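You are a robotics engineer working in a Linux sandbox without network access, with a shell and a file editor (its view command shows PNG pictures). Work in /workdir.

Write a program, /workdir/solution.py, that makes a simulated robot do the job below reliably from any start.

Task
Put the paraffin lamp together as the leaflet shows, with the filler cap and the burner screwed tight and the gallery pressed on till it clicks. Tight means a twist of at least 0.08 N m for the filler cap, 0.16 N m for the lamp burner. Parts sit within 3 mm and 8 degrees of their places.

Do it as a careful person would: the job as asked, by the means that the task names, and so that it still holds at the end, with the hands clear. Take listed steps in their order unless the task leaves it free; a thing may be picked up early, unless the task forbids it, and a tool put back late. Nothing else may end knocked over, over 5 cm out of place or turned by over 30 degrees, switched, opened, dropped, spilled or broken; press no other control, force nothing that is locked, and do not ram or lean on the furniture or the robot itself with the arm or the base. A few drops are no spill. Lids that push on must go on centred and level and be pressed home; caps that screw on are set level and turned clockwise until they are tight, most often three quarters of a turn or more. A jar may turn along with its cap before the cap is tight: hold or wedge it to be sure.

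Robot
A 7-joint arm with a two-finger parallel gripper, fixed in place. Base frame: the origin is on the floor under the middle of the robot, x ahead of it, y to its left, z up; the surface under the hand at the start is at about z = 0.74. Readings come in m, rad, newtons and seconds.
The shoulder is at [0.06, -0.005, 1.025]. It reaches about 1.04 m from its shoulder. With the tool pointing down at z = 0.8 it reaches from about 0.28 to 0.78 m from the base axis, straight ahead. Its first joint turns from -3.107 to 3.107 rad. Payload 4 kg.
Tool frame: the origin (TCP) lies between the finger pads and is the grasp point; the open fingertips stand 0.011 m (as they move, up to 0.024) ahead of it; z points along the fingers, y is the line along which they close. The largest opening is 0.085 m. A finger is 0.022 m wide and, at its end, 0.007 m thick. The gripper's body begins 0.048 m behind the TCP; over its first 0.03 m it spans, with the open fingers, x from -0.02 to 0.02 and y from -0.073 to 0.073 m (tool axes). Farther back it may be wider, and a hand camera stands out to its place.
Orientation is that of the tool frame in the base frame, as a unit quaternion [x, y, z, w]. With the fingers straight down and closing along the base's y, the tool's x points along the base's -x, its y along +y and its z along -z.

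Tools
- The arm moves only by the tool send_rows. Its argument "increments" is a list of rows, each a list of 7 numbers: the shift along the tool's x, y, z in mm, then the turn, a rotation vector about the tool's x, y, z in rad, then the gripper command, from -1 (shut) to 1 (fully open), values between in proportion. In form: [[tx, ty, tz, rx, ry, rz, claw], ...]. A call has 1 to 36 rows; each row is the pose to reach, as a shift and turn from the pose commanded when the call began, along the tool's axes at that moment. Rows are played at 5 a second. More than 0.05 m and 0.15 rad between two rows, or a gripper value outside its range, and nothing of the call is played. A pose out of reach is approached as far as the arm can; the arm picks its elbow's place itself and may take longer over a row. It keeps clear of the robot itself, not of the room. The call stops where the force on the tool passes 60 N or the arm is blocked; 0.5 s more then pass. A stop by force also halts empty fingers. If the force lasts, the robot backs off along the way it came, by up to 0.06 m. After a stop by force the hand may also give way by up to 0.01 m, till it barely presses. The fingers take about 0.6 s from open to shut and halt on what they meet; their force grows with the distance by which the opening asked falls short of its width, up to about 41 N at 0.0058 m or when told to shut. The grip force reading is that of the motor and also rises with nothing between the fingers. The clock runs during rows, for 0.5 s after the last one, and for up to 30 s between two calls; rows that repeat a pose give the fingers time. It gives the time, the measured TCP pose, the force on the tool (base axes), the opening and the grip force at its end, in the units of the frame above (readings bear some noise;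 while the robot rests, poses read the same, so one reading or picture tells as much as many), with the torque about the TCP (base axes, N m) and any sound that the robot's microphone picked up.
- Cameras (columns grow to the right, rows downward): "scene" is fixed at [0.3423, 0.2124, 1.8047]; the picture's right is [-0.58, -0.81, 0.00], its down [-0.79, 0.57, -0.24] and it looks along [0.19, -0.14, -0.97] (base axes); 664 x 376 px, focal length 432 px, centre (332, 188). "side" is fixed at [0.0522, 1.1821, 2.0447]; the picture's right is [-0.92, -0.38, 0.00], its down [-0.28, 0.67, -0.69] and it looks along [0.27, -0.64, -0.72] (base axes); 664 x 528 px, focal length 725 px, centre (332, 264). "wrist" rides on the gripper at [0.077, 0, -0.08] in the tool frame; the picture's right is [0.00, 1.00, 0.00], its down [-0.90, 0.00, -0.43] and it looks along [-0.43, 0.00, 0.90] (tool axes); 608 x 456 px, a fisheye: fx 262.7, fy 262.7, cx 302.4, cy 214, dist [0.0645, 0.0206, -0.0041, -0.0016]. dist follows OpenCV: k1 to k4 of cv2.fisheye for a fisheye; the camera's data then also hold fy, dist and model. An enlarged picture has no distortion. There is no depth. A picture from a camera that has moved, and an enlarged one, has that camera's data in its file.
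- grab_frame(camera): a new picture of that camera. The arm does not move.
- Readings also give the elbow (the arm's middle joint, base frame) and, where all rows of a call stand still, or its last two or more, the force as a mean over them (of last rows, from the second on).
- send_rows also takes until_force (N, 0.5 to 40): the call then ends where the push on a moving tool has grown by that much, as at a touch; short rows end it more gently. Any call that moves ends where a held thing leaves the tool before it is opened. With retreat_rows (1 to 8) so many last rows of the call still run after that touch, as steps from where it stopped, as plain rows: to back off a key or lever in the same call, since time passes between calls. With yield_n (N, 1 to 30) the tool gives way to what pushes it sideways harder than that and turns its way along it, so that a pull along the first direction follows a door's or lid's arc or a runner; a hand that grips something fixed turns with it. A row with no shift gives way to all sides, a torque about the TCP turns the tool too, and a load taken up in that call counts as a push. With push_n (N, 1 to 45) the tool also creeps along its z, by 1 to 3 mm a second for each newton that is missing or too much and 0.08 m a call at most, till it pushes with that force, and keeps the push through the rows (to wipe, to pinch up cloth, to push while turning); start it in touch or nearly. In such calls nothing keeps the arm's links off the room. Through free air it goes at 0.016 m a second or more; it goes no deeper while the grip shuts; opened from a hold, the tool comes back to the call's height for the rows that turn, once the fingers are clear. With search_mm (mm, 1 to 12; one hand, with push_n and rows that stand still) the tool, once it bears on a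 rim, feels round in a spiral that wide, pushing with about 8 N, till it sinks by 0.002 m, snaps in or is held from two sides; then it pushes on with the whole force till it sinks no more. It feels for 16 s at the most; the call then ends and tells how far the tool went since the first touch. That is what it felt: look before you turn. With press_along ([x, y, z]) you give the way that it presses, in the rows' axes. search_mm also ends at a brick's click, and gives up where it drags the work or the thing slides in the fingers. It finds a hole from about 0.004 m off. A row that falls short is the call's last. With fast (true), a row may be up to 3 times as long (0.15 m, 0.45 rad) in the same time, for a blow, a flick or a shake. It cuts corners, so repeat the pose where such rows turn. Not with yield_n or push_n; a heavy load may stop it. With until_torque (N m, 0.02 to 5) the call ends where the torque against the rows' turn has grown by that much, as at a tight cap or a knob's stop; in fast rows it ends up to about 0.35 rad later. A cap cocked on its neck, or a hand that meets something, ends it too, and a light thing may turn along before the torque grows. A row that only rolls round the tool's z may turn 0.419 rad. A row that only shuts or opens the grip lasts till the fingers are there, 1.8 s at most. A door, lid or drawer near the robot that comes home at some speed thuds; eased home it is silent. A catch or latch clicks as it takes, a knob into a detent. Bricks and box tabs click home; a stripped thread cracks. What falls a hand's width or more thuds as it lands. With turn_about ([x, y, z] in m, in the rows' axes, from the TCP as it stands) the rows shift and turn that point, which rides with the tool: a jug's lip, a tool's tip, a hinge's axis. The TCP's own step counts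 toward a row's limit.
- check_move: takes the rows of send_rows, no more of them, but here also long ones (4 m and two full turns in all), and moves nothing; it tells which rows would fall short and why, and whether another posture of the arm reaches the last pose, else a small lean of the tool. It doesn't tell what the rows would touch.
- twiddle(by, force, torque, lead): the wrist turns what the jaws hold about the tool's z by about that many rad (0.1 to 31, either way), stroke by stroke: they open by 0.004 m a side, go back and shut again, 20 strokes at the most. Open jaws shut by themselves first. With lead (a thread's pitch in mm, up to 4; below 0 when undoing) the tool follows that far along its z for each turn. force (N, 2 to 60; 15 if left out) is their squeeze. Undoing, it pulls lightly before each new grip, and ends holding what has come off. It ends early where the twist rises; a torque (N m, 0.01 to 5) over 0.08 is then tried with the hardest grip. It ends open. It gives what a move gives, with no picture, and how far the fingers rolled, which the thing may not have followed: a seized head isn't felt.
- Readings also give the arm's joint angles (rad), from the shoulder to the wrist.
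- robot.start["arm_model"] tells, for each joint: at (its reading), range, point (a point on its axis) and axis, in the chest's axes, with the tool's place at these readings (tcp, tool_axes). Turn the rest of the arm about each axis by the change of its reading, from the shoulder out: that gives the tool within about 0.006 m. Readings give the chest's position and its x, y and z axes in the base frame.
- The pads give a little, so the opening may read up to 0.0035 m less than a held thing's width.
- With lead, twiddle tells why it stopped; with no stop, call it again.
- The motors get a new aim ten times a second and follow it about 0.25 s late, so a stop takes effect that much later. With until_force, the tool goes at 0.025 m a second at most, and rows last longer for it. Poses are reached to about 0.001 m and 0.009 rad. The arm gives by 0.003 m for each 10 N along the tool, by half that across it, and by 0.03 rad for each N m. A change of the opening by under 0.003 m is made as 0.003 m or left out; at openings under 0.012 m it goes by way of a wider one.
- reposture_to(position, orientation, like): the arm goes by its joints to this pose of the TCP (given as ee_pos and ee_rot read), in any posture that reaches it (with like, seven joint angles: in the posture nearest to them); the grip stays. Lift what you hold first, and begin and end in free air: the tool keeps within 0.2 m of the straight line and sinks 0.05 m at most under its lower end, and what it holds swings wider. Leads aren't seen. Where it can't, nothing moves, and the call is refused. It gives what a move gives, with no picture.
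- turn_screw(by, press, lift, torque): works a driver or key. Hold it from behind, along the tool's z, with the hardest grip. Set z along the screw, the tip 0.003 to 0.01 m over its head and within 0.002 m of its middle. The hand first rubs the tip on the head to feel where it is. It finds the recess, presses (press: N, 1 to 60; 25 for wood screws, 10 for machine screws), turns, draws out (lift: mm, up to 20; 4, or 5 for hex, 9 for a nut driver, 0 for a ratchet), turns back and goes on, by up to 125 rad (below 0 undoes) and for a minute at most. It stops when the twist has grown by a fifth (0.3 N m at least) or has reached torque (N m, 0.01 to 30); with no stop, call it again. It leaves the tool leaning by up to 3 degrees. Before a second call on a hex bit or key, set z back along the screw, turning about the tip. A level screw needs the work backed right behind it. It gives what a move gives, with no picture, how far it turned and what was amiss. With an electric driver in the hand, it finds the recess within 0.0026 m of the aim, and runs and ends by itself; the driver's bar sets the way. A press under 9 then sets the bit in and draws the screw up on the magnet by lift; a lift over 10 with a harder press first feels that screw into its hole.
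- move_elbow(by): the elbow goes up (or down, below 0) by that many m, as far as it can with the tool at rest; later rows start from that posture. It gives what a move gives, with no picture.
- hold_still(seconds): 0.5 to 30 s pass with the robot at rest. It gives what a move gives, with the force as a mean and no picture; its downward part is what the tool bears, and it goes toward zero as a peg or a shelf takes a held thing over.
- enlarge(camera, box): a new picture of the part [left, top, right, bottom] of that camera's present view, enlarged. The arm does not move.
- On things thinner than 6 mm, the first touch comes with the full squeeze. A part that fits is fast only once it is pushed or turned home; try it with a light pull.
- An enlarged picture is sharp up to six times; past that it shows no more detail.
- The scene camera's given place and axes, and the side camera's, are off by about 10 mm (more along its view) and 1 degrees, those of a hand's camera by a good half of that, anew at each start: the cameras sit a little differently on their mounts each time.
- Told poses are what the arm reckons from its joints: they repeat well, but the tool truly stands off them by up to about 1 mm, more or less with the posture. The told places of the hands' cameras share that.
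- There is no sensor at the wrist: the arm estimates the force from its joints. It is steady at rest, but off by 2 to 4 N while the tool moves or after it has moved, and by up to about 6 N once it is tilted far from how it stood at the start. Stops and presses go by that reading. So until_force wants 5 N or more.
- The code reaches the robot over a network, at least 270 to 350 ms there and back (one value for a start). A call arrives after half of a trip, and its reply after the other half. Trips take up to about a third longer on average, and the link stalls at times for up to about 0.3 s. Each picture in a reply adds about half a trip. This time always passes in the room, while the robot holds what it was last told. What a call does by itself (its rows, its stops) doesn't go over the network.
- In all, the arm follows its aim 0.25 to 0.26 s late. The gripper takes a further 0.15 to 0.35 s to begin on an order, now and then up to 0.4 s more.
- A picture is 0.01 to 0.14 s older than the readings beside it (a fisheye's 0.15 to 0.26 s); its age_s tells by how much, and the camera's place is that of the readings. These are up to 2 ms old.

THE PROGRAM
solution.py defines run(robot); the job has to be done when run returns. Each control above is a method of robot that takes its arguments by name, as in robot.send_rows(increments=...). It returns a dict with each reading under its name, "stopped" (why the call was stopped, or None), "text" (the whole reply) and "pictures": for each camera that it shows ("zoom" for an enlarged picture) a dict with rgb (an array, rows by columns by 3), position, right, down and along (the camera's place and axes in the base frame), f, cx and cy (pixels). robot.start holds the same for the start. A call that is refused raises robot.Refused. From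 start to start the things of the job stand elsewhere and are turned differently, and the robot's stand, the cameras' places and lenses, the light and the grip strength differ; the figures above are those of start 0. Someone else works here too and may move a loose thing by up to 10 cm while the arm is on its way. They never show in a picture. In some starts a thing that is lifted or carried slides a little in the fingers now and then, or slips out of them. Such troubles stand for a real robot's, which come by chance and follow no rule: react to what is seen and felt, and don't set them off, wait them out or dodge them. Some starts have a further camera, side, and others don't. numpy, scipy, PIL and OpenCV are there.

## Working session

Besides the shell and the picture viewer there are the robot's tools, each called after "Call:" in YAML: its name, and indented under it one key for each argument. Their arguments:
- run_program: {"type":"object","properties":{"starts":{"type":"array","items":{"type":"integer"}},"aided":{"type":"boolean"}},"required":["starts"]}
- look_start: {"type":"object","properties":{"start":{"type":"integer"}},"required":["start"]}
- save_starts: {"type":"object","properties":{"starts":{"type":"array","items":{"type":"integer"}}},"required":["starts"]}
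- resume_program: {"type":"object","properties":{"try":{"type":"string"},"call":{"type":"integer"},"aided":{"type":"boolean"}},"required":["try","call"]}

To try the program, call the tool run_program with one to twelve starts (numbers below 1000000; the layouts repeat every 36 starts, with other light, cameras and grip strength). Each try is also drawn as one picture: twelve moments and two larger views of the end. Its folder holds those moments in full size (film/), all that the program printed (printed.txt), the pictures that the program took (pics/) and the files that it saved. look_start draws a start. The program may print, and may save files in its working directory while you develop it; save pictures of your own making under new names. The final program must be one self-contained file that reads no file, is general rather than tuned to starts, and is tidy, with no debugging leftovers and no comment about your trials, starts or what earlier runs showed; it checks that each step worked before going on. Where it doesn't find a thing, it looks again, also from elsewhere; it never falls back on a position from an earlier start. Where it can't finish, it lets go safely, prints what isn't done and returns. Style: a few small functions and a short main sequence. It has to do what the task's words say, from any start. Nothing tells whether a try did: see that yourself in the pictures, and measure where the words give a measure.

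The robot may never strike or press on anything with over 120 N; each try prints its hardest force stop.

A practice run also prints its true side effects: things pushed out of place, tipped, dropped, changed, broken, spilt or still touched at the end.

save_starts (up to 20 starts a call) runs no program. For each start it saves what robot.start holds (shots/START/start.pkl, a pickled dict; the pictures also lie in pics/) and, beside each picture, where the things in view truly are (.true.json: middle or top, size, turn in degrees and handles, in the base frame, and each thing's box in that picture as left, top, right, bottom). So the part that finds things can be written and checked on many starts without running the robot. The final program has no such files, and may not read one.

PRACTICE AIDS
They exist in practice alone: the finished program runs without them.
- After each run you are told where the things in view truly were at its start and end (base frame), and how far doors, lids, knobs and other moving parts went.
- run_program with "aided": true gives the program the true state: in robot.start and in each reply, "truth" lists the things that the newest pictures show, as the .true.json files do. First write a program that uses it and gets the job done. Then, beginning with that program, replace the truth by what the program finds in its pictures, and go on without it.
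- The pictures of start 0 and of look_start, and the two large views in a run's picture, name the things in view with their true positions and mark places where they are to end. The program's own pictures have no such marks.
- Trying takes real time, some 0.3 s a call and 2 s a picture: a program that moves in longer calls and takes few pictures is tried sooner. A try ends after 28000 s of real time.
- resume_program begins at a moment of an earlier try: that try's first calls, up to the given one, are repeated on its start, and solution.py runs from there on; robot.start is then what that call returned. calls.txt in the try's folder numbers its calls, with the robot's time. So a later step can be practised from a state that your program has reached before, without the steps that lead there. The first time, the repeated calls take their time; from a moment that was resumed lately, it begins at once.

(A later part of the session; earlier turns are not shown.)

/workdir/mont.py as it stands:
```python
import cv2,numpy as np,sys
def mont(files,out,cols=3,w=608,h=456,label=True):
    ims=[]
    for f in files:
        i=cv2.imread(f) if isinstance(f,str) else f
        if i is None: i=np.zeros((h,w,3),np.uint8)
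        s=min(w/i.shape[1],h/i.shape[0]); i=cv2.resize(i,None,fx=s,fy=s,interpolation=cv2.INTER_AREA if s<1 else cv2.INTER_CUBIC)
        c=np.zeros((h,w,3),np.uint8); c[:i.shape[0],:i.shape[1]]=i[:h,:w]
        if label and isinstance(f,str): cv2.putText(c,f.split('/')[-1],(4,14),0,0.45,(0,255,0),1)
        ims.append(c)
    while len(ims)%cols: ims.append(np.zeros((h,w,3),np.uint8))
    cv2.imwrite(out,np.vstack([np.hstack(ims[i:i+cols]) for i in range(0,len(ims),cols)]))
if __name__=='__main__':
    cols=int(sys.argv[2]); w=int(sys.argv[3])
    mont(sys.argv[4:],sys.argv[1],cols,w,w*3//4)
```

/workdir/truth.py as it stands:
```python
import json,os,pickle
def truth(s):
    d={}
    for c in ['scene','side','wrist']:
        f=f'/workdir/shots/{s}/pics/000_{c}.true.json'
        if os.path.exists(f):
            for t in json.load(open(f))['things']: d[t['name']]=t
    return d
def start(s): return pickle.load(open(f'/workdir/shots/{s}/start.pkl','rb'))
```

```bash
cd /workdir; ls; ls dev; ls runs | tail -30; wc -l dev/main.py; sed -n 1,330p dev/main.py
```

```text
dev
mont.py
pics
runs
shots
solution.py
start0
truth.py
v
base0.py
cal0.py
cal1.py
cal2.py
cal3.py
det1.py
e1.py
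e2.py
e3.py
e4.py
fing.py
kin.py
lib.py
m2.npy
main.py
main1.py
neck.py
obs.pkl
off.py
prof.py
prof2.py
rz.py
trims.pkl
vis0.py
vis1.py
x1.py
x2.py
003_start7
004_start2
005_start2
006_start2
007_start2
008_start0
008_start11
008_start15
008_start17
008_start19
008_start22
008_start27
008_start3
008_start31
008_start33
008_start35
008_start6
009_start0
010_start0
011_start0
012_start0
013_start15
013_start17
014_start17
554 dev/main.py
"""Assemble the paraffin lamp."""
from dataclasses import dataclass

import cv2
import numpy as np
from scipy.optimize import least_squares, minimize
from scipy.spatial.transform import Rotation
import pickle, time  #DBG
np.set_printoptions(precision=2, suppress=True, linewidth=200)  #DBG
LOG = open('log.txt', 'w')  #DBG
def log(*a): print(*a, file=LOG, flush=True)  #DBG

MM = 1e-3
UP = np.array([0, 0, 1.0])
SHOULDER = np.array([0.06, 0, 1.025])
WRIST_REACH, WRIST_TO_TCP = 0.695, 0.31
OPEN = 0.085
TABLE = 0.74
SURE = 2.0


@dataclass(eq=False)
class Part:
    name: str
    rims: list
    height: float
    radius: float
    width: float = 0
    depth: float = 0
    seat: float = 0
    lean: float = 0
    loose: float = 0
    torque: float = 0


FOUNT = Part("green lamp fount", [(61.3, 75.7), (61.3, 75.7), (13.4, 88), (15.8, 88), (16.75, 87), (3.9, 129), (5.8, 129), (7, 127.7)], 129, 72)
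NECK = [(4.9, 86), (6.25, 85.8), (7.25, 84.8)]
CAP = Part("filler cap", [(11.7, 12.3)], 15, 12, 24, 10, 77, loose=5, torque=0.13)
WICK = Part("wick sleeve", [(7.6, 55), (10.1, 55), (11.2, 53.8), (11.4, 30)], 55, 12, 23, 18, 76)
BURNER = Part("lamp burner", [(11.7, 50), (14.3, 50), (26, 29)], 50, 36, 30, 16, 76.5, loose=6.3, torque=0.22)
SPREADER = Part("flame spreader", [(9.9, 36.8)], 37, 14, 20, 10, 110.5)
RING = Part("shade ring", [(15.5, 11), (21.8, 11), (54.4, 11), (56.7, 11), (46.5, 3.7)], 11, 57, 43.6, 7, 105.3)
GALLERY = Part("chimney gallery", [(25.9, 20), (23.8, 20), (22.1, 18.2), (15.5, 5)], 20, 26, 52, 13, 116.5, loose=2)
CHIMNEY = Part("glass chimney", [(18, 130), (15.8, 130)], 130, 26, 36, 30, 121.5)
SHADE = Part("white lamp shade", [(28.8, 85.5), (25.6, 85.5)], 86, 56, 57, 11, 108, 0.8)
SMOKE = Part("smoke cap", [(21.9, 22.8)], 30, 22, 43, 17, 243)
PARTS = [CAP, WICK, BURNER, SPREADER, RING, GALLERY, CHIMNEY, SHADE, SMOKE]
OUTLINES = {
    FOUNT: [(61.3, 72), (71, 55)], SHADE: [(25.6, 85.5), (56.5, 28)], RING: [(15.5, 11), (21.8, 11), (56.7, 11), (46.5, 3.7)],
    BURNER: [(11.7, 50), (15, 49), (26, 29)], GALLERY: [(25.9, 20), (15.5, 5), (22.5, 19)], SMOKE: [(21.9, 22.8)],
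    WICK: [(7.6, 55), (11.3, 54)], SPREADER: [(9.9, 39.8)], CAP: [(12, 11)], CHIMNEY: [(18, 130), (15.8, 130)]}


def edge_field(rgb, blur=1.0):
    img = cv2.GaussianBlur(rgb.astype(np.float32), (0, 0), blur)
    gx, gy = cv2.Sobel(img, -1, 1, 0) / 8, cv2.Sobel(img, -1, 0, 1) / 8
    xx, yy, xy = (gx * gx).sum(2), (gy * gy).sum(2), (gx * gy).sum(2)
    return np.dstack([xx - yy, 2 * xy]) / (xx + yy + 1)[..., None] ** 0.75


def sample(img, px):
    flat = px.reshape(-1, px.shape[-2], 2).astype(np.float32)
    return cv2.remap(img, flat, None, cv2.INTER_LINEAR).reshape(*px.shape[:-1], -1)


def circles(rims, n=96):
    a = np.linspace(0, 2 * np.pi, n, endpoint=False)
    return np.array([np.stack([r * np.cos(a), r * np.sin(a), z + 0 * a], 1) for r, z in rims]) * MM


def plane(centre, half, cell):
    x, y = np.meshgrid(np.arange(-half, half, cell), np.arange(-half, half, cell))
    return np.dstack([x, y, 0 * x]) + centre


def polish(score, start, step):
    simplex = np.vstack([start, start + np.diag(step)])
    best = minimize(lambda x: -score(x), start, method="Nelder-Mead", options=dict(initial_simplex=simplex, xatol=2e-5, fatol=1e-3))
    return best.x, -best.fun


class Camera:
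    def __init__(self, data, trim):
        self.data = data
        self.correct(trim)

    def correct(self, trim):
        told = np.array([self.data[k] for k in ("right", "down", "along")])
        self.eye = self.data["position"] + trim[:3] @ told
        self.axes = Rotation.from_rotvec(trim[3:]).as_matrix() @ told

    def pixels(self, points):
        d, data = (points - self.eye) @ self.axes.T, self.data
        if "dist" in data:
            r = np.hypot(d[..., 0], d[..., 1]) + 1e-9
            t = np.arctan2(r, d[..., 2])
            scale = t * np.polyval([*data["dist"][::-1], 1], t * t) / r
        else:
            scale = 1 / np.maximum(d[..., 2], MM)
        return d[..., :2] * scale[..., None] * data["f"] + [data["cx"], data["cy"]]


class View(Camera):
    def __init__(self, data, trim):
        super().__init__(data, trim)
        self.edges = edge_field(data["rgb"])

    def support(self, rings):
        px = self.pixels(rings)
        a, b = np.moveaxis(np.roll(px, 1, -2) - np.roll(px, -1, -2), -1, 0)
        e = sample(self.edges, px)
        return ((e[..., 0] * (b * b - a * a) - e[..., 1] * 2 * a * b) / (a * a + b * b + 1e-9)).mean((-1, -2))

    def rim_map(self, rims, grid, cell):
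        total = 0
        for r, z in rims:
            e = edge_field(sample(self.data["rgb"], self.pixels(grid + UP * z * MM)), 0.7)
            n = int(r * MM / cell) + 2
            y, x = np.mgrid[-n:n + 1, -n:n + 1]
            ring, a = np.maximum(0, 1 - abs(np.hypot(x, y) - r * MM / cell)), 2 * np.arctan2(y, x)
            total += (cv2.filter2D(e[..., 0], -1, ring * np.cos(a)) + cv2.filter2D(e[..., 1], -1, ring * np.sin(a))) / ring.sum()
        return total / len(rims)


def locate(views, rims, guess, reach, rises=(0,), free_height=False):
    cell, found = 0.5 * MM, []
    for rise in rises:
        grid = plane(guess + UP * rise, reach + (max(rims)[0] + 3) * MM, cell)
        score = sum(v.rim_map(rims, grid, cell) for v in views)
        score[np.linalg.norm((grid - guess)[..., :2], axis=2) > reach] = -9
        found.append((score.max(), grid.reshape(-1, 3)[score.argmax()]))
    start, rings = max(found, key=lambda f: f[0])[1], circles(rims)
    n = 3 if free_height else 2
    x, score = polish(lambda x: np.mean([v.support(rings + np.r_[x, start[n:]]) for v in views]), start[:n], [0.3 * MM] * n)
    return np.r_[x, start[n:]], score


def table_map(views, rims, grid, cell):
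    total = weights = 0
    for view in views:
        coarse = grid[::4, ::4] + UP * rims[0][1] * MM
        u, v = np.moveaxis(view.pixels(coarse), -1, 0)
        weight = np.exp(-(np.linalg.norm((coarse - view.eye)[..., :2], axis=2) / 0.25) ** 2) * (12 < v) * (v < 262) * (abs(u - 304) < 270)
        weight = cv2.resize(weight, grid.shape[1::-1])
        x, y, w, h = cv2.boundingRect(np.uint8(weight > 0.15))
        box, score = np.s_[max(0, y - 50):y + h + 50, max(0, x - 50):x + w + 50], np.zeros_like(weight)
        score[box] = view.rim_map(rims, grid[box], cell)
        weight *= weight > 0.15
        total, weights = total + weight * score, weights + weight
    return total / (weights + 0.3)


def tool_axes(yaw, lean=0.0):
    return Rotation.from_euler("yz", [-lean, yaw]).as_matrix() @ np.diag([1.0, -1, -1])


def azimuth(p):
    return np.arctan2(p[1] - SHOULDER[1], p[0] - SHOULDER[0])


def heading(yaw):
    return np.array([np.cos(yaw), np.sin(yaw), 0])


def level(p, z):
    return np.r_[p[:2], z]


def fingertip(width):
    return np.sqrt(0.0568 ** 2 - (width / 2 - 0.00544) ** 2) - 0.03203


def overreach(p, yaw, lean):
    return np.linalg.norm(p - WRIST_TO_TCP * tool_axes(yaw, lean)[:, 2] - SHOULDER) - WRIST_REACH


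def within_reach(p, yaw, lean):
    while overreach(p, yaw, lean) > 0.015:
        p = p - 0.005 * heading(azimuth(p))
    return p


class Arm:
    def __init__(self, robot):
        self.robot, self.claw, self.trim, self.heard = robot, 1.0, np.zeros(6), []
        self.read(robot.start)
        pic = robot.start["pictures"]["wrist"]
        self.lens = {k: pic[k] for k in ("f", "cx", "cy", "dist")}
        self.size = np.array(pic["rgb"].shape[1::-1])
        self.mount = {k: self.R.T @ pic[k] for k in ("right", "down", "along")}
        self.offset = self.R.T @ (pic["position"] - self.p)
        self.n = 0  #DBG

    def read(self, reply, aim=None):
        self.p, self.R = np.array(reply["ee_pos"]), Rotation.from_quat(reply["ee_rot"]).as_matrix()
        self.width, self.stopped = reply["grip_width"], reply["stopped"]
        self.heard += [line for line in reply["text"].splitlines() if line.startswith("heard")]
        self.last = reply  #DBG
        if 'heard' in reply['text']: log('  HEARD', self.heard[-1])  #DBG
        if aim is None or self.stopped or np.linalg.norm(aim[0] - self.p) > 4 * MM:
            self.aim = self.p, self.R
        else:
            drift = Rotation.from_matrix(aim[1].T @ self.R).as_rotvec()
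            self.aim = aim[0] + 0.2 * (self.p - aim[0]), aim[1] @ Rotation.from_rotvec(0.2 * drift).as_matrix()
        turn = np.arctan2(self.R[0, 1], -self.R[1, 1]) - azimuth(self.p)
        if aim is None or self.stopped:
            self.yaw = azimuth(self.p) + (turn + np.pi) % (2 * np.pi) - np.pi
            self.lean = np.arctan2(self.R[2, 0], -self.R[2, 2])
        return reply

    def move(self, p, yaw=None, lean=None, step=0.04, **how):
        start = np.r_[self.aim[0], self.yaw, self.lean]
        goal = np.r_[p, self.yaw if yaw is None else yaw, self.lean if lean is None else lean]
        n = int(np.ceil(max(1, np.linalg.norm((goal - start)[:3]) / step, np.linalg.norm((goal - start)[3:]) / 0.12)))
        path = np.linspace(start, goal, n + 1)[1:]
        for first in range(0, n, 24):
            (origin, axes), rows = self.aim, []
            for pose in path[first:first + 24]:
                turn = Rotation.from_matrix(axes.T @ tool_axes(*pose[3:])).as_rotvec()
                rows.append([*(axes.T @ (pose[:3] - origin) / MM).tolist(), *turn.tolist(), self.claw])
            self.yaw, self.lean = pose[3:]
            reply = self.read(self.robot.send_rows(increments=rows, **how), (pose[:3], tool_axes(*pose[3:])))
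            log('   move', p * 1e3, goal[3:], 'err', (self.p - p) * 1e3, 'rot', Rotation.from_matrix(self.R @ tool_axes(*pose[3:]).T).as_rotvec() * 1e3, 'F', reply['ft_force'], 'q', np.array(reply['joint angles']), 'w', reply['grip_width'], (reply['stopped'] or '')[:90], how or '')  #DBG
            if self.stopped:
                return False
        return True

    def jaws(self, width):
        self.claw = float(np.clip(2 * width / OPEN - 1, -1, 1))
        reply = self.read(self.robot.send_rows(increments=[[0, 0, 0, 0, 0, 0, self.claw]]), self.aim)
        log('   jaws', width, reply['grip_width'], reply['finger_force'], reply['ft_force'])  #DBG

    def unfold(self, p, yaw, lean):
        R = tool_axes(yaw, lean)
        turn = azimuth(p - WRIST_TO_TCP * R[:, 2])
        self.read(self.robot.reposture_to(position=p.tolist(), orientation=Rotation.from_matrix(R).as_quat().tolist(), like=[turn, 0.7, 0, 1.3, 0, 1.1 - lean, yaw - turn]))

    def look(self, points=None, tag=''):
        if points is None:
            r = self.robot.grab_frame(camera="wrist"); pic = r["pictures"]["wrist"]
        else:
            told = dict(self.lens, position=self.p + self.R @ self.offset, **{k: self.R @ v for k, v in self.mount.items()})
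            px = Camera(told, self.trim).pixels(points).reshape(-1, 2)
            middle, half = (px.min(0) + px.max(0)) / 2, max(np.ptp(px, axis=0).max() / 2 + 6, 38)
            middle = np.clip(middle, 20, self.size - 20)
            box = [*np.maximum(middle - half, 0).tolist(), *np.minimum(middle + half, self.size).tolist()]
            r = self.robot.enlarge(camera="wrist", box=box); pic = r["pictures"]["zoom"]
        self.truth = r.get('truth')  #DBG
        self.n += 1; name = f'{self.n:03d}_{tag}'.replace(' ', '_')  #DBG
        pickle.dump(dict(pic={k: v for k, v in pic.items() if k != 'rgb'}, p=self.p, R=self.R, trim=self.trim, truth=r.get('truth'), w=self.width, yaw=self.yaw, lean=self.lean), open(name + '.pkl', 'wb'))  #DBG
        cv2.imwrite(name + '.png', pic['rgb'][..., ::-1])  #DBG
        return View(pic, self.trim)


def around(foot, rims, margin):
    return circles([(r + margin / MM, z) for r, z in rims], 16) + foot


def grasp_point(part, foot, yaw, lean):
    R = tool_axes(yaw, lean)
    edge = 0.0077 * min(1, lean / 0.8)
    low = (0.011 - edge) * np.sin(lean)
    return foot + UP * ((part.height - part.depth) * MM + low) + edge * R[:, 0] - fingertip(part.width * MM) * R[:, 2]


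def opening(part):
    return min(OPEN, (part.width + 14) * MM)


def clearance(p, R, opening, posts):
    half, tip = opening / 2 / MM, fingertip(opening) / MM
    fingers = [(0, s * y, z, r) for s in (-1, 1) for y, z, r in ((half + 2, tip - 12, 12), (half + 18, tip - 50, 16), (half / 2 + 32, -55, 20))]
    balls = np.array(fingers + [(0, 0, -70, 24), (0, 0, -110, 45), (0, 0, -170, 50), (0, 0, -240, 50), (82, 0, -92, 24), (55, 0, -150, 45), (-48, 0, -120, 24)]) * MM
    centres = p + balls[:, :3] @ R.T
    gaps = [np.hypot(np.maximum(0, np.linalg.norm((centres - top)[:, :2], axis=1) - radius), np.maximum(0, centres[:, 2] - top[2])) - balls[:, 3] for top, radius in posts]
    return np.min(gaps, initial=1)


def choose_pose(part, foot, leans, posts):
    options = []
    for lean in leans:
        for turn in np.arange(-2.4, 2.41, 0.2):
            yaw = azimuth(foot) + turn
            p = grasp_point(part, foot, yaw, lean)
            gap = clearance(p, tool_axes(yaw, lean), opening(part), posts)
            strain = max(0, overreach(p, yaw, lean), overreach(p + UP * 0.05, yaw, lean))
            options.append((min(gap, 0.02) / 0.01 - strain / 0.004 - 0.2 * abs(turn) - lean, yaw, lean, gap, strain))
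    log('  pose', np.array(max(options)) * [1, 1, 1, 1e3, 1e3])  #DBG
    return max(options)[1:3]


def things(tr):  #DBG
    return {t['name']: t for t in (tr['things'] if isinstance(tr, dict) else tr or [])}  #DBG
def tlog(arm, *parts):  #DBG
    T = things(arm.truth)  #DBG
    if T: log('    TRUTH', *[(T[p.name]['centre'], T[p.name]['foot_top_z'][0], 'yaw', T[p.name]['yaw'], 'tilt', T[p.name]['tilt']) if p.name in T else None for p in parts])  #DBG


class Job:
    def __init__(self, robot):
        self.arm, self.fitted = Arm(robot), [FOUNT]
        self.places, self.lamp = {}, np.array([0, 0, TABLE])

    def posts(self, but):
        loose = [(foot + UP * p.height * MM, p.radius * MM) for p, foot in self.places.items() if p is not but and p not in self.fitted]
        built = [(self.lamp + UP * (p.seat + p.height) * MM, p.radius * MM) for p in self.fitted if p not in (FOUNT, CAP)]
        return loose + built + [(self.lamp + UP * 0.076, FOUNT.radius * MM), (self.lamp + UP * 0.129, 0.007)]

    def top(self):
        return self.lamp[2] + max(p.seat + p.height for p in self.fitted) * MM

    def travel(self, p, yaw, lean, hang=0.03):
        arm = self.arm
        z = max(self.top(), self.lamp[2] + 0.135) + hang + 0.012
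        if arm.p[2] < z - 0.005:
            arm.move(within_reach(level(arm.aim[0], z), arm.yaw, arm.lean))
        arm.move(within_reach(level(p, max(z, p[2])), yaw, lean), yaw, lean)
        if p[2] < z:
            arm.move(p)

    def survey(self):
        views = []
        for radius, lean, turns in ((0.50, 0.25, (-0.75, -0.38, 0, 0.38, 0.75)), (0.68, 0.55, (0.68, 0.34, 0, -0.34, -0.68))):
            for yaw in turns:
                self.travel(level(SHOULDER, 1.08) + radius * heading(yaw), yaw, lean)
                views.append(self.arm.look(None, 'survey'))
        return views

    def spot_parts(self, views, parts):
        cell = 1.4 * MM
```

```bash
cd /workdir; sed -n 330,800p dev/main.py; cat dev/lib.py
```

```text
        cell = 1.4 * MM
        grid = plane(np.array([0.65, 0, self.lamp[2] + 0.003]), 0.7, cell)[:, 220:-220]
        free = np.ones(grid.shape[:2])
        for view in views:
            view.correct(self.arm.trim)
        for part in parts:
            if part is FOUNT and self.places:
                self.places[part] = self.lamp
            elif part not in self.fitted or part is FOUNT:
                score = table_map(views, OUTLINES[part], grid, cell) * free
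                self.places[part] = grid.reshape(-1, 3)[score.argmax()]
                d = np.linalg.norm(grid - self.places[part], axis=2); log('  spot', part.name, self.places[part] * 1e3, round(score.max(), 1), round(score[d > .02].max(), 1))  #DBG
            else:
                continue
            free *= np.linalg.norm((grid - self.places[part])[..., :2], axis=2) > (part.radius + 11) * MM

    def calibrate(self):
        arm, foot = self.arm, level(self.places[FOUNT], TABLE)
        yaw, top = azimuth(foot), foot + UP * 0.19
        out, side = heading(yaw), heading(yaw + np.pi / 2)
        poses = [(top + UP * 0.06 - 0.04 * out, 0, 0), (top, 1.9, 0), (top, 0, 0), (top, -1.9, 0), (top - 0.077 * out + 0.05 * side, 0, 0), (top - 0.077 * out - 0.05 * side, 0, 0), (top - 0.05 * out, 0, 0.7)]
        views, seen = [], []
        for p, turn, lean in poses:
            self.travel(p, yaw + turn, lean)
            view = arm.look(around(foot, FOUNT.rims, 0.02), 'cal')
            foot, score = locate([view], FOUNT.rims, foot, 0.022, np.arange(-15, 16, 3) * MM if not views else np.arange(-6, 7, 3) * MM, True)
            views.append(view)
            seen.append(view.axes @ (foot + UP * 0.09 - view.eye))
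            log('cal', foot * 1e3, score)  #DBG

        def misfit(x):
            for view in views:
                view.correct(x[:6])
            gaps = [v.eye + s @ v.axes - UP * 0.09 - x[6:] for v, s in zip(views, seen)]
            return np.r_[np.ravel(gaps) / (0.3 * MM), x[:3] / 0.006, x[3:6] / 0.012]

        x = least_squares(misfit, np.r_[arm.trim, foot], x_scale=0.01, loss="soft_l1").x
        log('trim', x * 1e3, 'res', abs(misfit(x)[:-6].reshape(-1, 3).T * .3).max(1))  #DBG
        arm.trim, self.lamp = x[:6], x[6:]
        self.find_neck(views)
        return abs(misfit(x)).max() < 8

    def find_neck(self, views):
        spots = np.array([self.lamp + 0.048 * heading(a) for a in np.arange(0, 2 * np.pi, 0.01)])
        score = sum(v.support(spots[:, None, None] + circles(NECK, 32)) for v in views)
        self.neck, score = locate(views, NECK, spots[score.argmax()], 0.003)
        log('  neck', (self.neck - self.lamp) * 1e3, score)  #DBG

    def pick(self, part):
        arm, foot = self.arm, self.places[part]
        high = level(self.neck if part is CAP else self.lamp, self.top() + 0.015)
        leans = [l for l in np.arange(part.lean, 1.15, 0.1) if overreach(grasp_point(part, high, azimuth(high), l), azimuth(high), l) < 0.01]
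        yaw, lean = choose_pose(part, foot, leans, self.posts(part))
        over = foot + UP * (part.height * MM + 0.16) - tool_axes(yaw, lean) @ arm.offset
        self.travel(within_reach(level(over, max(over[2], self.lamp[2] + 0.17)), yaw, lean), yaw, lean)
        views = [arm.look(around(foot, part.rims, 0.015), part.name + ' over')]
        foot, score = locate(views, part.rims, foot, 0.014, (-0.003, 0, 0.003))
        log('  over', foot * 1e3, score); tlog(arm, part)  #DBG
        if score < SURE:
            return None
        arm.jaws(opening(part))
        hover = grasp_point(part, foot, yaw, lean) + UP * (part.depth * MM + 0.015)
        arm.move(within_reach(level(hover, arm.aim[0][2]), yaw, lean))
        arm.move(hover)
        views.append(arm.look(around(foot, part.rims, 0.008), part.name + ' hover'))
        foot, score = locate(views, part.rims, foot, 0.004, np.arange(-5, 6) * MM, True)
        log('  hover', (foot - UP * self.lamp[2]) * 1e3, score, [v.support(circles(part.rims) + foot) for v in views])  #DBG
        if min(v.support(circles(part.rims) + foot) for v in views) < SURE * 0.7:
            return None
        self.places[part] = foot
        arm.move(grasp_point(part, foot, yaw, lean), until_force=10)
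        at, score = locate([arm.look(around(foot, part.rims + [(part.radius, 0)], 0.004), part.name + ' last')], part.rims, foot, 0.003)
        log('  last', (at - foot) * 1e3, score)  #DBG
        if score < SURE * 0.7:
            return None
        arm.jaws(0)
        if abs(arm.width / MM - part.width + 1) > 3:
            arm.jaws(opening(part))
            return None
        at, score = locate([arm.look(around(foot, part.rims + [(part.radius, 0)], 0.004), part.name + ' grip')], part.rims, foot, 0.003)
        log('  grip', (at - foot) * 1e3, score, 'top in tool', arm.R.T @ (at + UP * part.height * MM - arm.p) * 1e3); tlog(arm, part)  #DBG
        axis = arm.R.T @ UP * [1, 0, 1]
        hold = arm.R.T @ (at + UP * part.height * MM - arm.p), np.arctan2(axis[0], -axis[2])
        arm.move(arm.aim[0] + UP * 0.035)
        return hold

    def check_hold(self, part, hold, tag):
        arm, (top, lean) = self.arm, hold
        rings = circles(part.rims) - UP * part.height * MM
        foot = arm.p + arm.R @ top - UP * part.height * MM
        view = arm.look(around(foot, part.rims + [(part.radius, 0)], 0.006), part.name + tag)
        foot, s3 = locate([view], part.rims, foot, 0.008, np.arange(-10, 9, 1.5) * MM, True)
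        start = np.r_[arm.R.T @ (foot + UP * part.height * MM - arm.p), lean / 20]
        x, score = polish(lambda x: view.support(arm.p + (rings @ tool_axes(0, x[3] * 20) + x[:3]) @ arm.R.T), start, [0.3 * MM] * 4)
        log('  held' + tag, '3dof', (start[:3] - top) * 1e3, round(s3, 1), '4dof', (x[:3] - top) * 1e3, 'pitch deg', np.degrees(x[3] * 20 - lean).round(1), round(score, 1), 'y', (x[1] * 1e3).round(2))  #DBG
        T = things(arm.truth).get(part.name)  #DBG
        if T: log('    true top in tool', arm.R.T @ (np.r_[T['centre'][:2], T['foot_top_z'][1]] - arm.p) * 1e3, 'tilt', T['tilt'])  #DBG
        if np.linalg.norm((x[:3] - top)[::2]) > 2 * MM or abs(x[3] * 20 - lean) > 0.05:
            log('  SLID')  #DBG
            return x[:3], x[3] * 20
        return np.array([top[0], x[1], top[2]]), lean

    def aim(self, part):
        guides = {SHADE: [FOUNT, RING, GALLERY], SMOKE: [CHIMNEY]}.get(part, [p for p in self.fitted if p is not CAP][-3:] + [FOUNT])
        rims = [(r, z + p.seat) for p in dict.fromkeys(guides) for r, z in p.rims]
        view = self.arm.look(around(self.lamp, rims, 0.01), part.name + ' target')
        at, score = locate([view], rims, self.lamp, 0.005 if part is not WICK else .012)
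        log('  target', (at - self.lamp) * 1e3, score); tlog(self.arm, FOUNT)  #DBG
        if part is SMOKE:
            return at
        self.lamp = at
        if part is CAP:
            self.find_neck([view])
        return self.neck if part is CAP else at

    def insert(self, part, hold):
        arm, target = self.arm, self.neck if part is CAP else self.lamp
        rest = (part.seat + part.loose) * MM
        yaw = choose_pose(part, target + UP * rest, [hold[1]], self.posts(part))[0] if part is CAP else azimuth(target)

        def tcp(foot):
            return foot + UP * part.height * MM - tool_axes(yaw, hold[1]) @ hold[0]

        above = self.top() + 0.012
        stand_off = level(target, above) - heading(azimuth(target) if part is not CAP else yaw) * (part.radius * MM + (0.04 if part is not SHADE else 0.085))
        self.travel(tcp(stand_off), yaw, hold[1], tcp(0 * UP)[2])
        if arm.width < (part.width - 5) * MM:
            log('  LOST'); arm.look(None, 'lost'); tlog(arm, part)  #DBG
            return None
        hold = self.check_hold(part, hold, ' held')
        target = self.aim(part)
        arm.move(tcp(level(target, above)), yaw, hold[1])
        if part is CAP:
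            arm.move(tcp(target + UP * 0.092))
        seated = arm.move(tcp(target + UP * (rest + 0.003)), step=0.0025, until_force=7)
        if seated:
            arm.move(tcp(target + UP * (rest - 0.003)), step=0.0006, until_force=6)
        log('  SEAT', part.name, (arm.p + arm.R @ hold[0] - UP * (part.height * MM + rest) - target) * 1e3, seated, bool(arm.stopped))  #DBG
        hold = self.check_hold(part, hold, ' seated')
        gap = (arm.p + arm.R @ hold[0])[2] - part.height * MM - rest - target[2]
        if gap > 3 * MM:
            log('  BLOCKED', gap)  #DBG
            arm.move(tcp(level(target, above)))
            return hold
        self.places[part] = target + UP * rest
        arm.jaws(opening(part))
        arm.move(arm.aim[0] + UP * (part.depth * MM + 0.02 if part is not SHADE else 0.08))
        return True

    def inspect(self, part, rise):
        want = level(self.places[part], self.lamp[2] + (part.seat + rise) * MM)
        view = self.arm.look(around(want, part.rims, 0.012), part.name + ' done')
        got, score = locate([view], part.rims, want, 0.006, np.arange(-4, 9) * MM, True)
        log('  done', (got - want) * 1e3, score); tlog(self.arm, part, FOUNT)  #DBG
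        return True

    def screw(self, part):
        arm, foot = self.arm, self.places[part]
        yaw, half = azimuth(foot), 1.0
        if part is CAP:
            yaw, half = yaw + (np.arctan2(*(self.neck - self.lamp)[1::-1]) - yaw + np.pi / 2) % np.pi - np.pi / 2, 0.7
        p = grasp_point(part, foot, yaw, 0)
        self.travel(p + UP * 0.02, yaw + half, 0)
        turned = 0
        while turned < 22:
            arm.move(p - UP * min(part.loose, turned * 2.5 / 6.283) * MM, yaw + half, 0)
            r = arm.read(arm.robot.twiddle(by=2 * half, force=20, torque=part.torque, lead=2.5))
            arm.claw = 2 * arm.width / OPEN - 1
            rolled = float(r['text'].split('fingers rolled:')[1].split()[0])
            turned += rolled
            log('  TWIDDLE', round(turned, 2), 'yaw', round(arm.yaw - yaw, 2), 'err', (arm.p - p) * 1e3, r['text'][r['text'].index('fingers rolled'):].replace(chr(10), ' '))  #DBG
            if arm.stopped:
                break
        arm.jaws(opening(part))
        arm.move(arm.aim[0] + UP * (part.depth * MM + 0.02))

    def press(self, part):
        arm, rim = self.arm, self.places[part] + UP * part.height * MM
        self.travel(rim + UP * 0.035, azimuth(rim), 0, 0.02)
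        arm.jaws(0.044)
        arm.move(rim + UP * (fingertip(0.044) + 0.003))
        for push in (12, 18, 24, 30, 36, 42):
            r = arm.read(arm.robot.send_rows(increments=[[0, 0, 0, 0, 0, 0, arm.claw]] * 12, push_n=push))
            log('  PRESS', push, (arm.p - UP * fingertip(.044) - rim) * 1e3, r['ft_force'], arm.width)  #DBG
            if 'heard' in r['text']:
                break
        arm.move(rim + UP * 0.045)

    def fit(self, part):
        for _ in range(3):
            hold = self.pick(part)
            for _ in range(3):
                if isinstance(hold, tuple):
                    hold = self.insert(part, hold)
            if hold is True:
                self.inspect(part, part.loose)
                if part.loose:
                    self.screw(part) if part.torque else self.press(part)
                    self.inspect(part, 0)
                self.fitted.append(part)
                return True
            if hold is not None:
                return False
            self.arm.jaws(OPEN) if self.arm.width < .003 else None
            self.spot_parts(self.survey(), OUTLINES)
        return False


def run(robot):
    job = Job(robot)
    arm = job.arm
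    arm.read(robot.send_rows(increments=[[0, 0, -k * (1.14 - arm.p[2]) / 4 / MM, 0, 0, 0, 1] for k in range(1, 5)]))
    arm.unfold(level(SHOULDER, 1.14) + 0.45 * heading(-0.6), -0.6, 0.2)
    views = job.survey()
    job.spot_parts(views, [FOUNT])
    job.calibrate()
    job.spot_parts(views, OUTLINES)
    for part in PARTS:
        log('==', part.name, arm.last['clock'])  #DBG
        if not job.fit(part):
            print('not done:', part.name)
            break
    arm.move(level(arm.p, max(arm.p[2], job.top() + .05)))
    arm.move(arm.p - heading(azimuth(arm.p)) * 0.1 + UP * .03)
    log('END', arm.last['clock'])  #DBG
import os,sys,glob; _c=os.getcwd(); os.chdir('/tmp'); sys.path[:0]=['/workdir/dev','/workdir']
from main import *
os.chdir(_c)
from truth import truth,start
from mont import mont
def rec(f):
    f=glob.glob(f if f.startswith('/') else '/workdir/runs/'+f); f=sorted(x for x in f if x.endswith('.pkl'))[0]
    d=pickle.load(open(f,'rb'))
    if 'rgb' not in d['pic']: d['pic']['rgb']=cv2.imread(f[:-4]+'.png')[...,::-1].copy()
    d['name']=f; return d
def recs(pat): return [rec(f) for f in sorted(glob.glob('/workdir/runs/'+pat+'.pkl'))]
```

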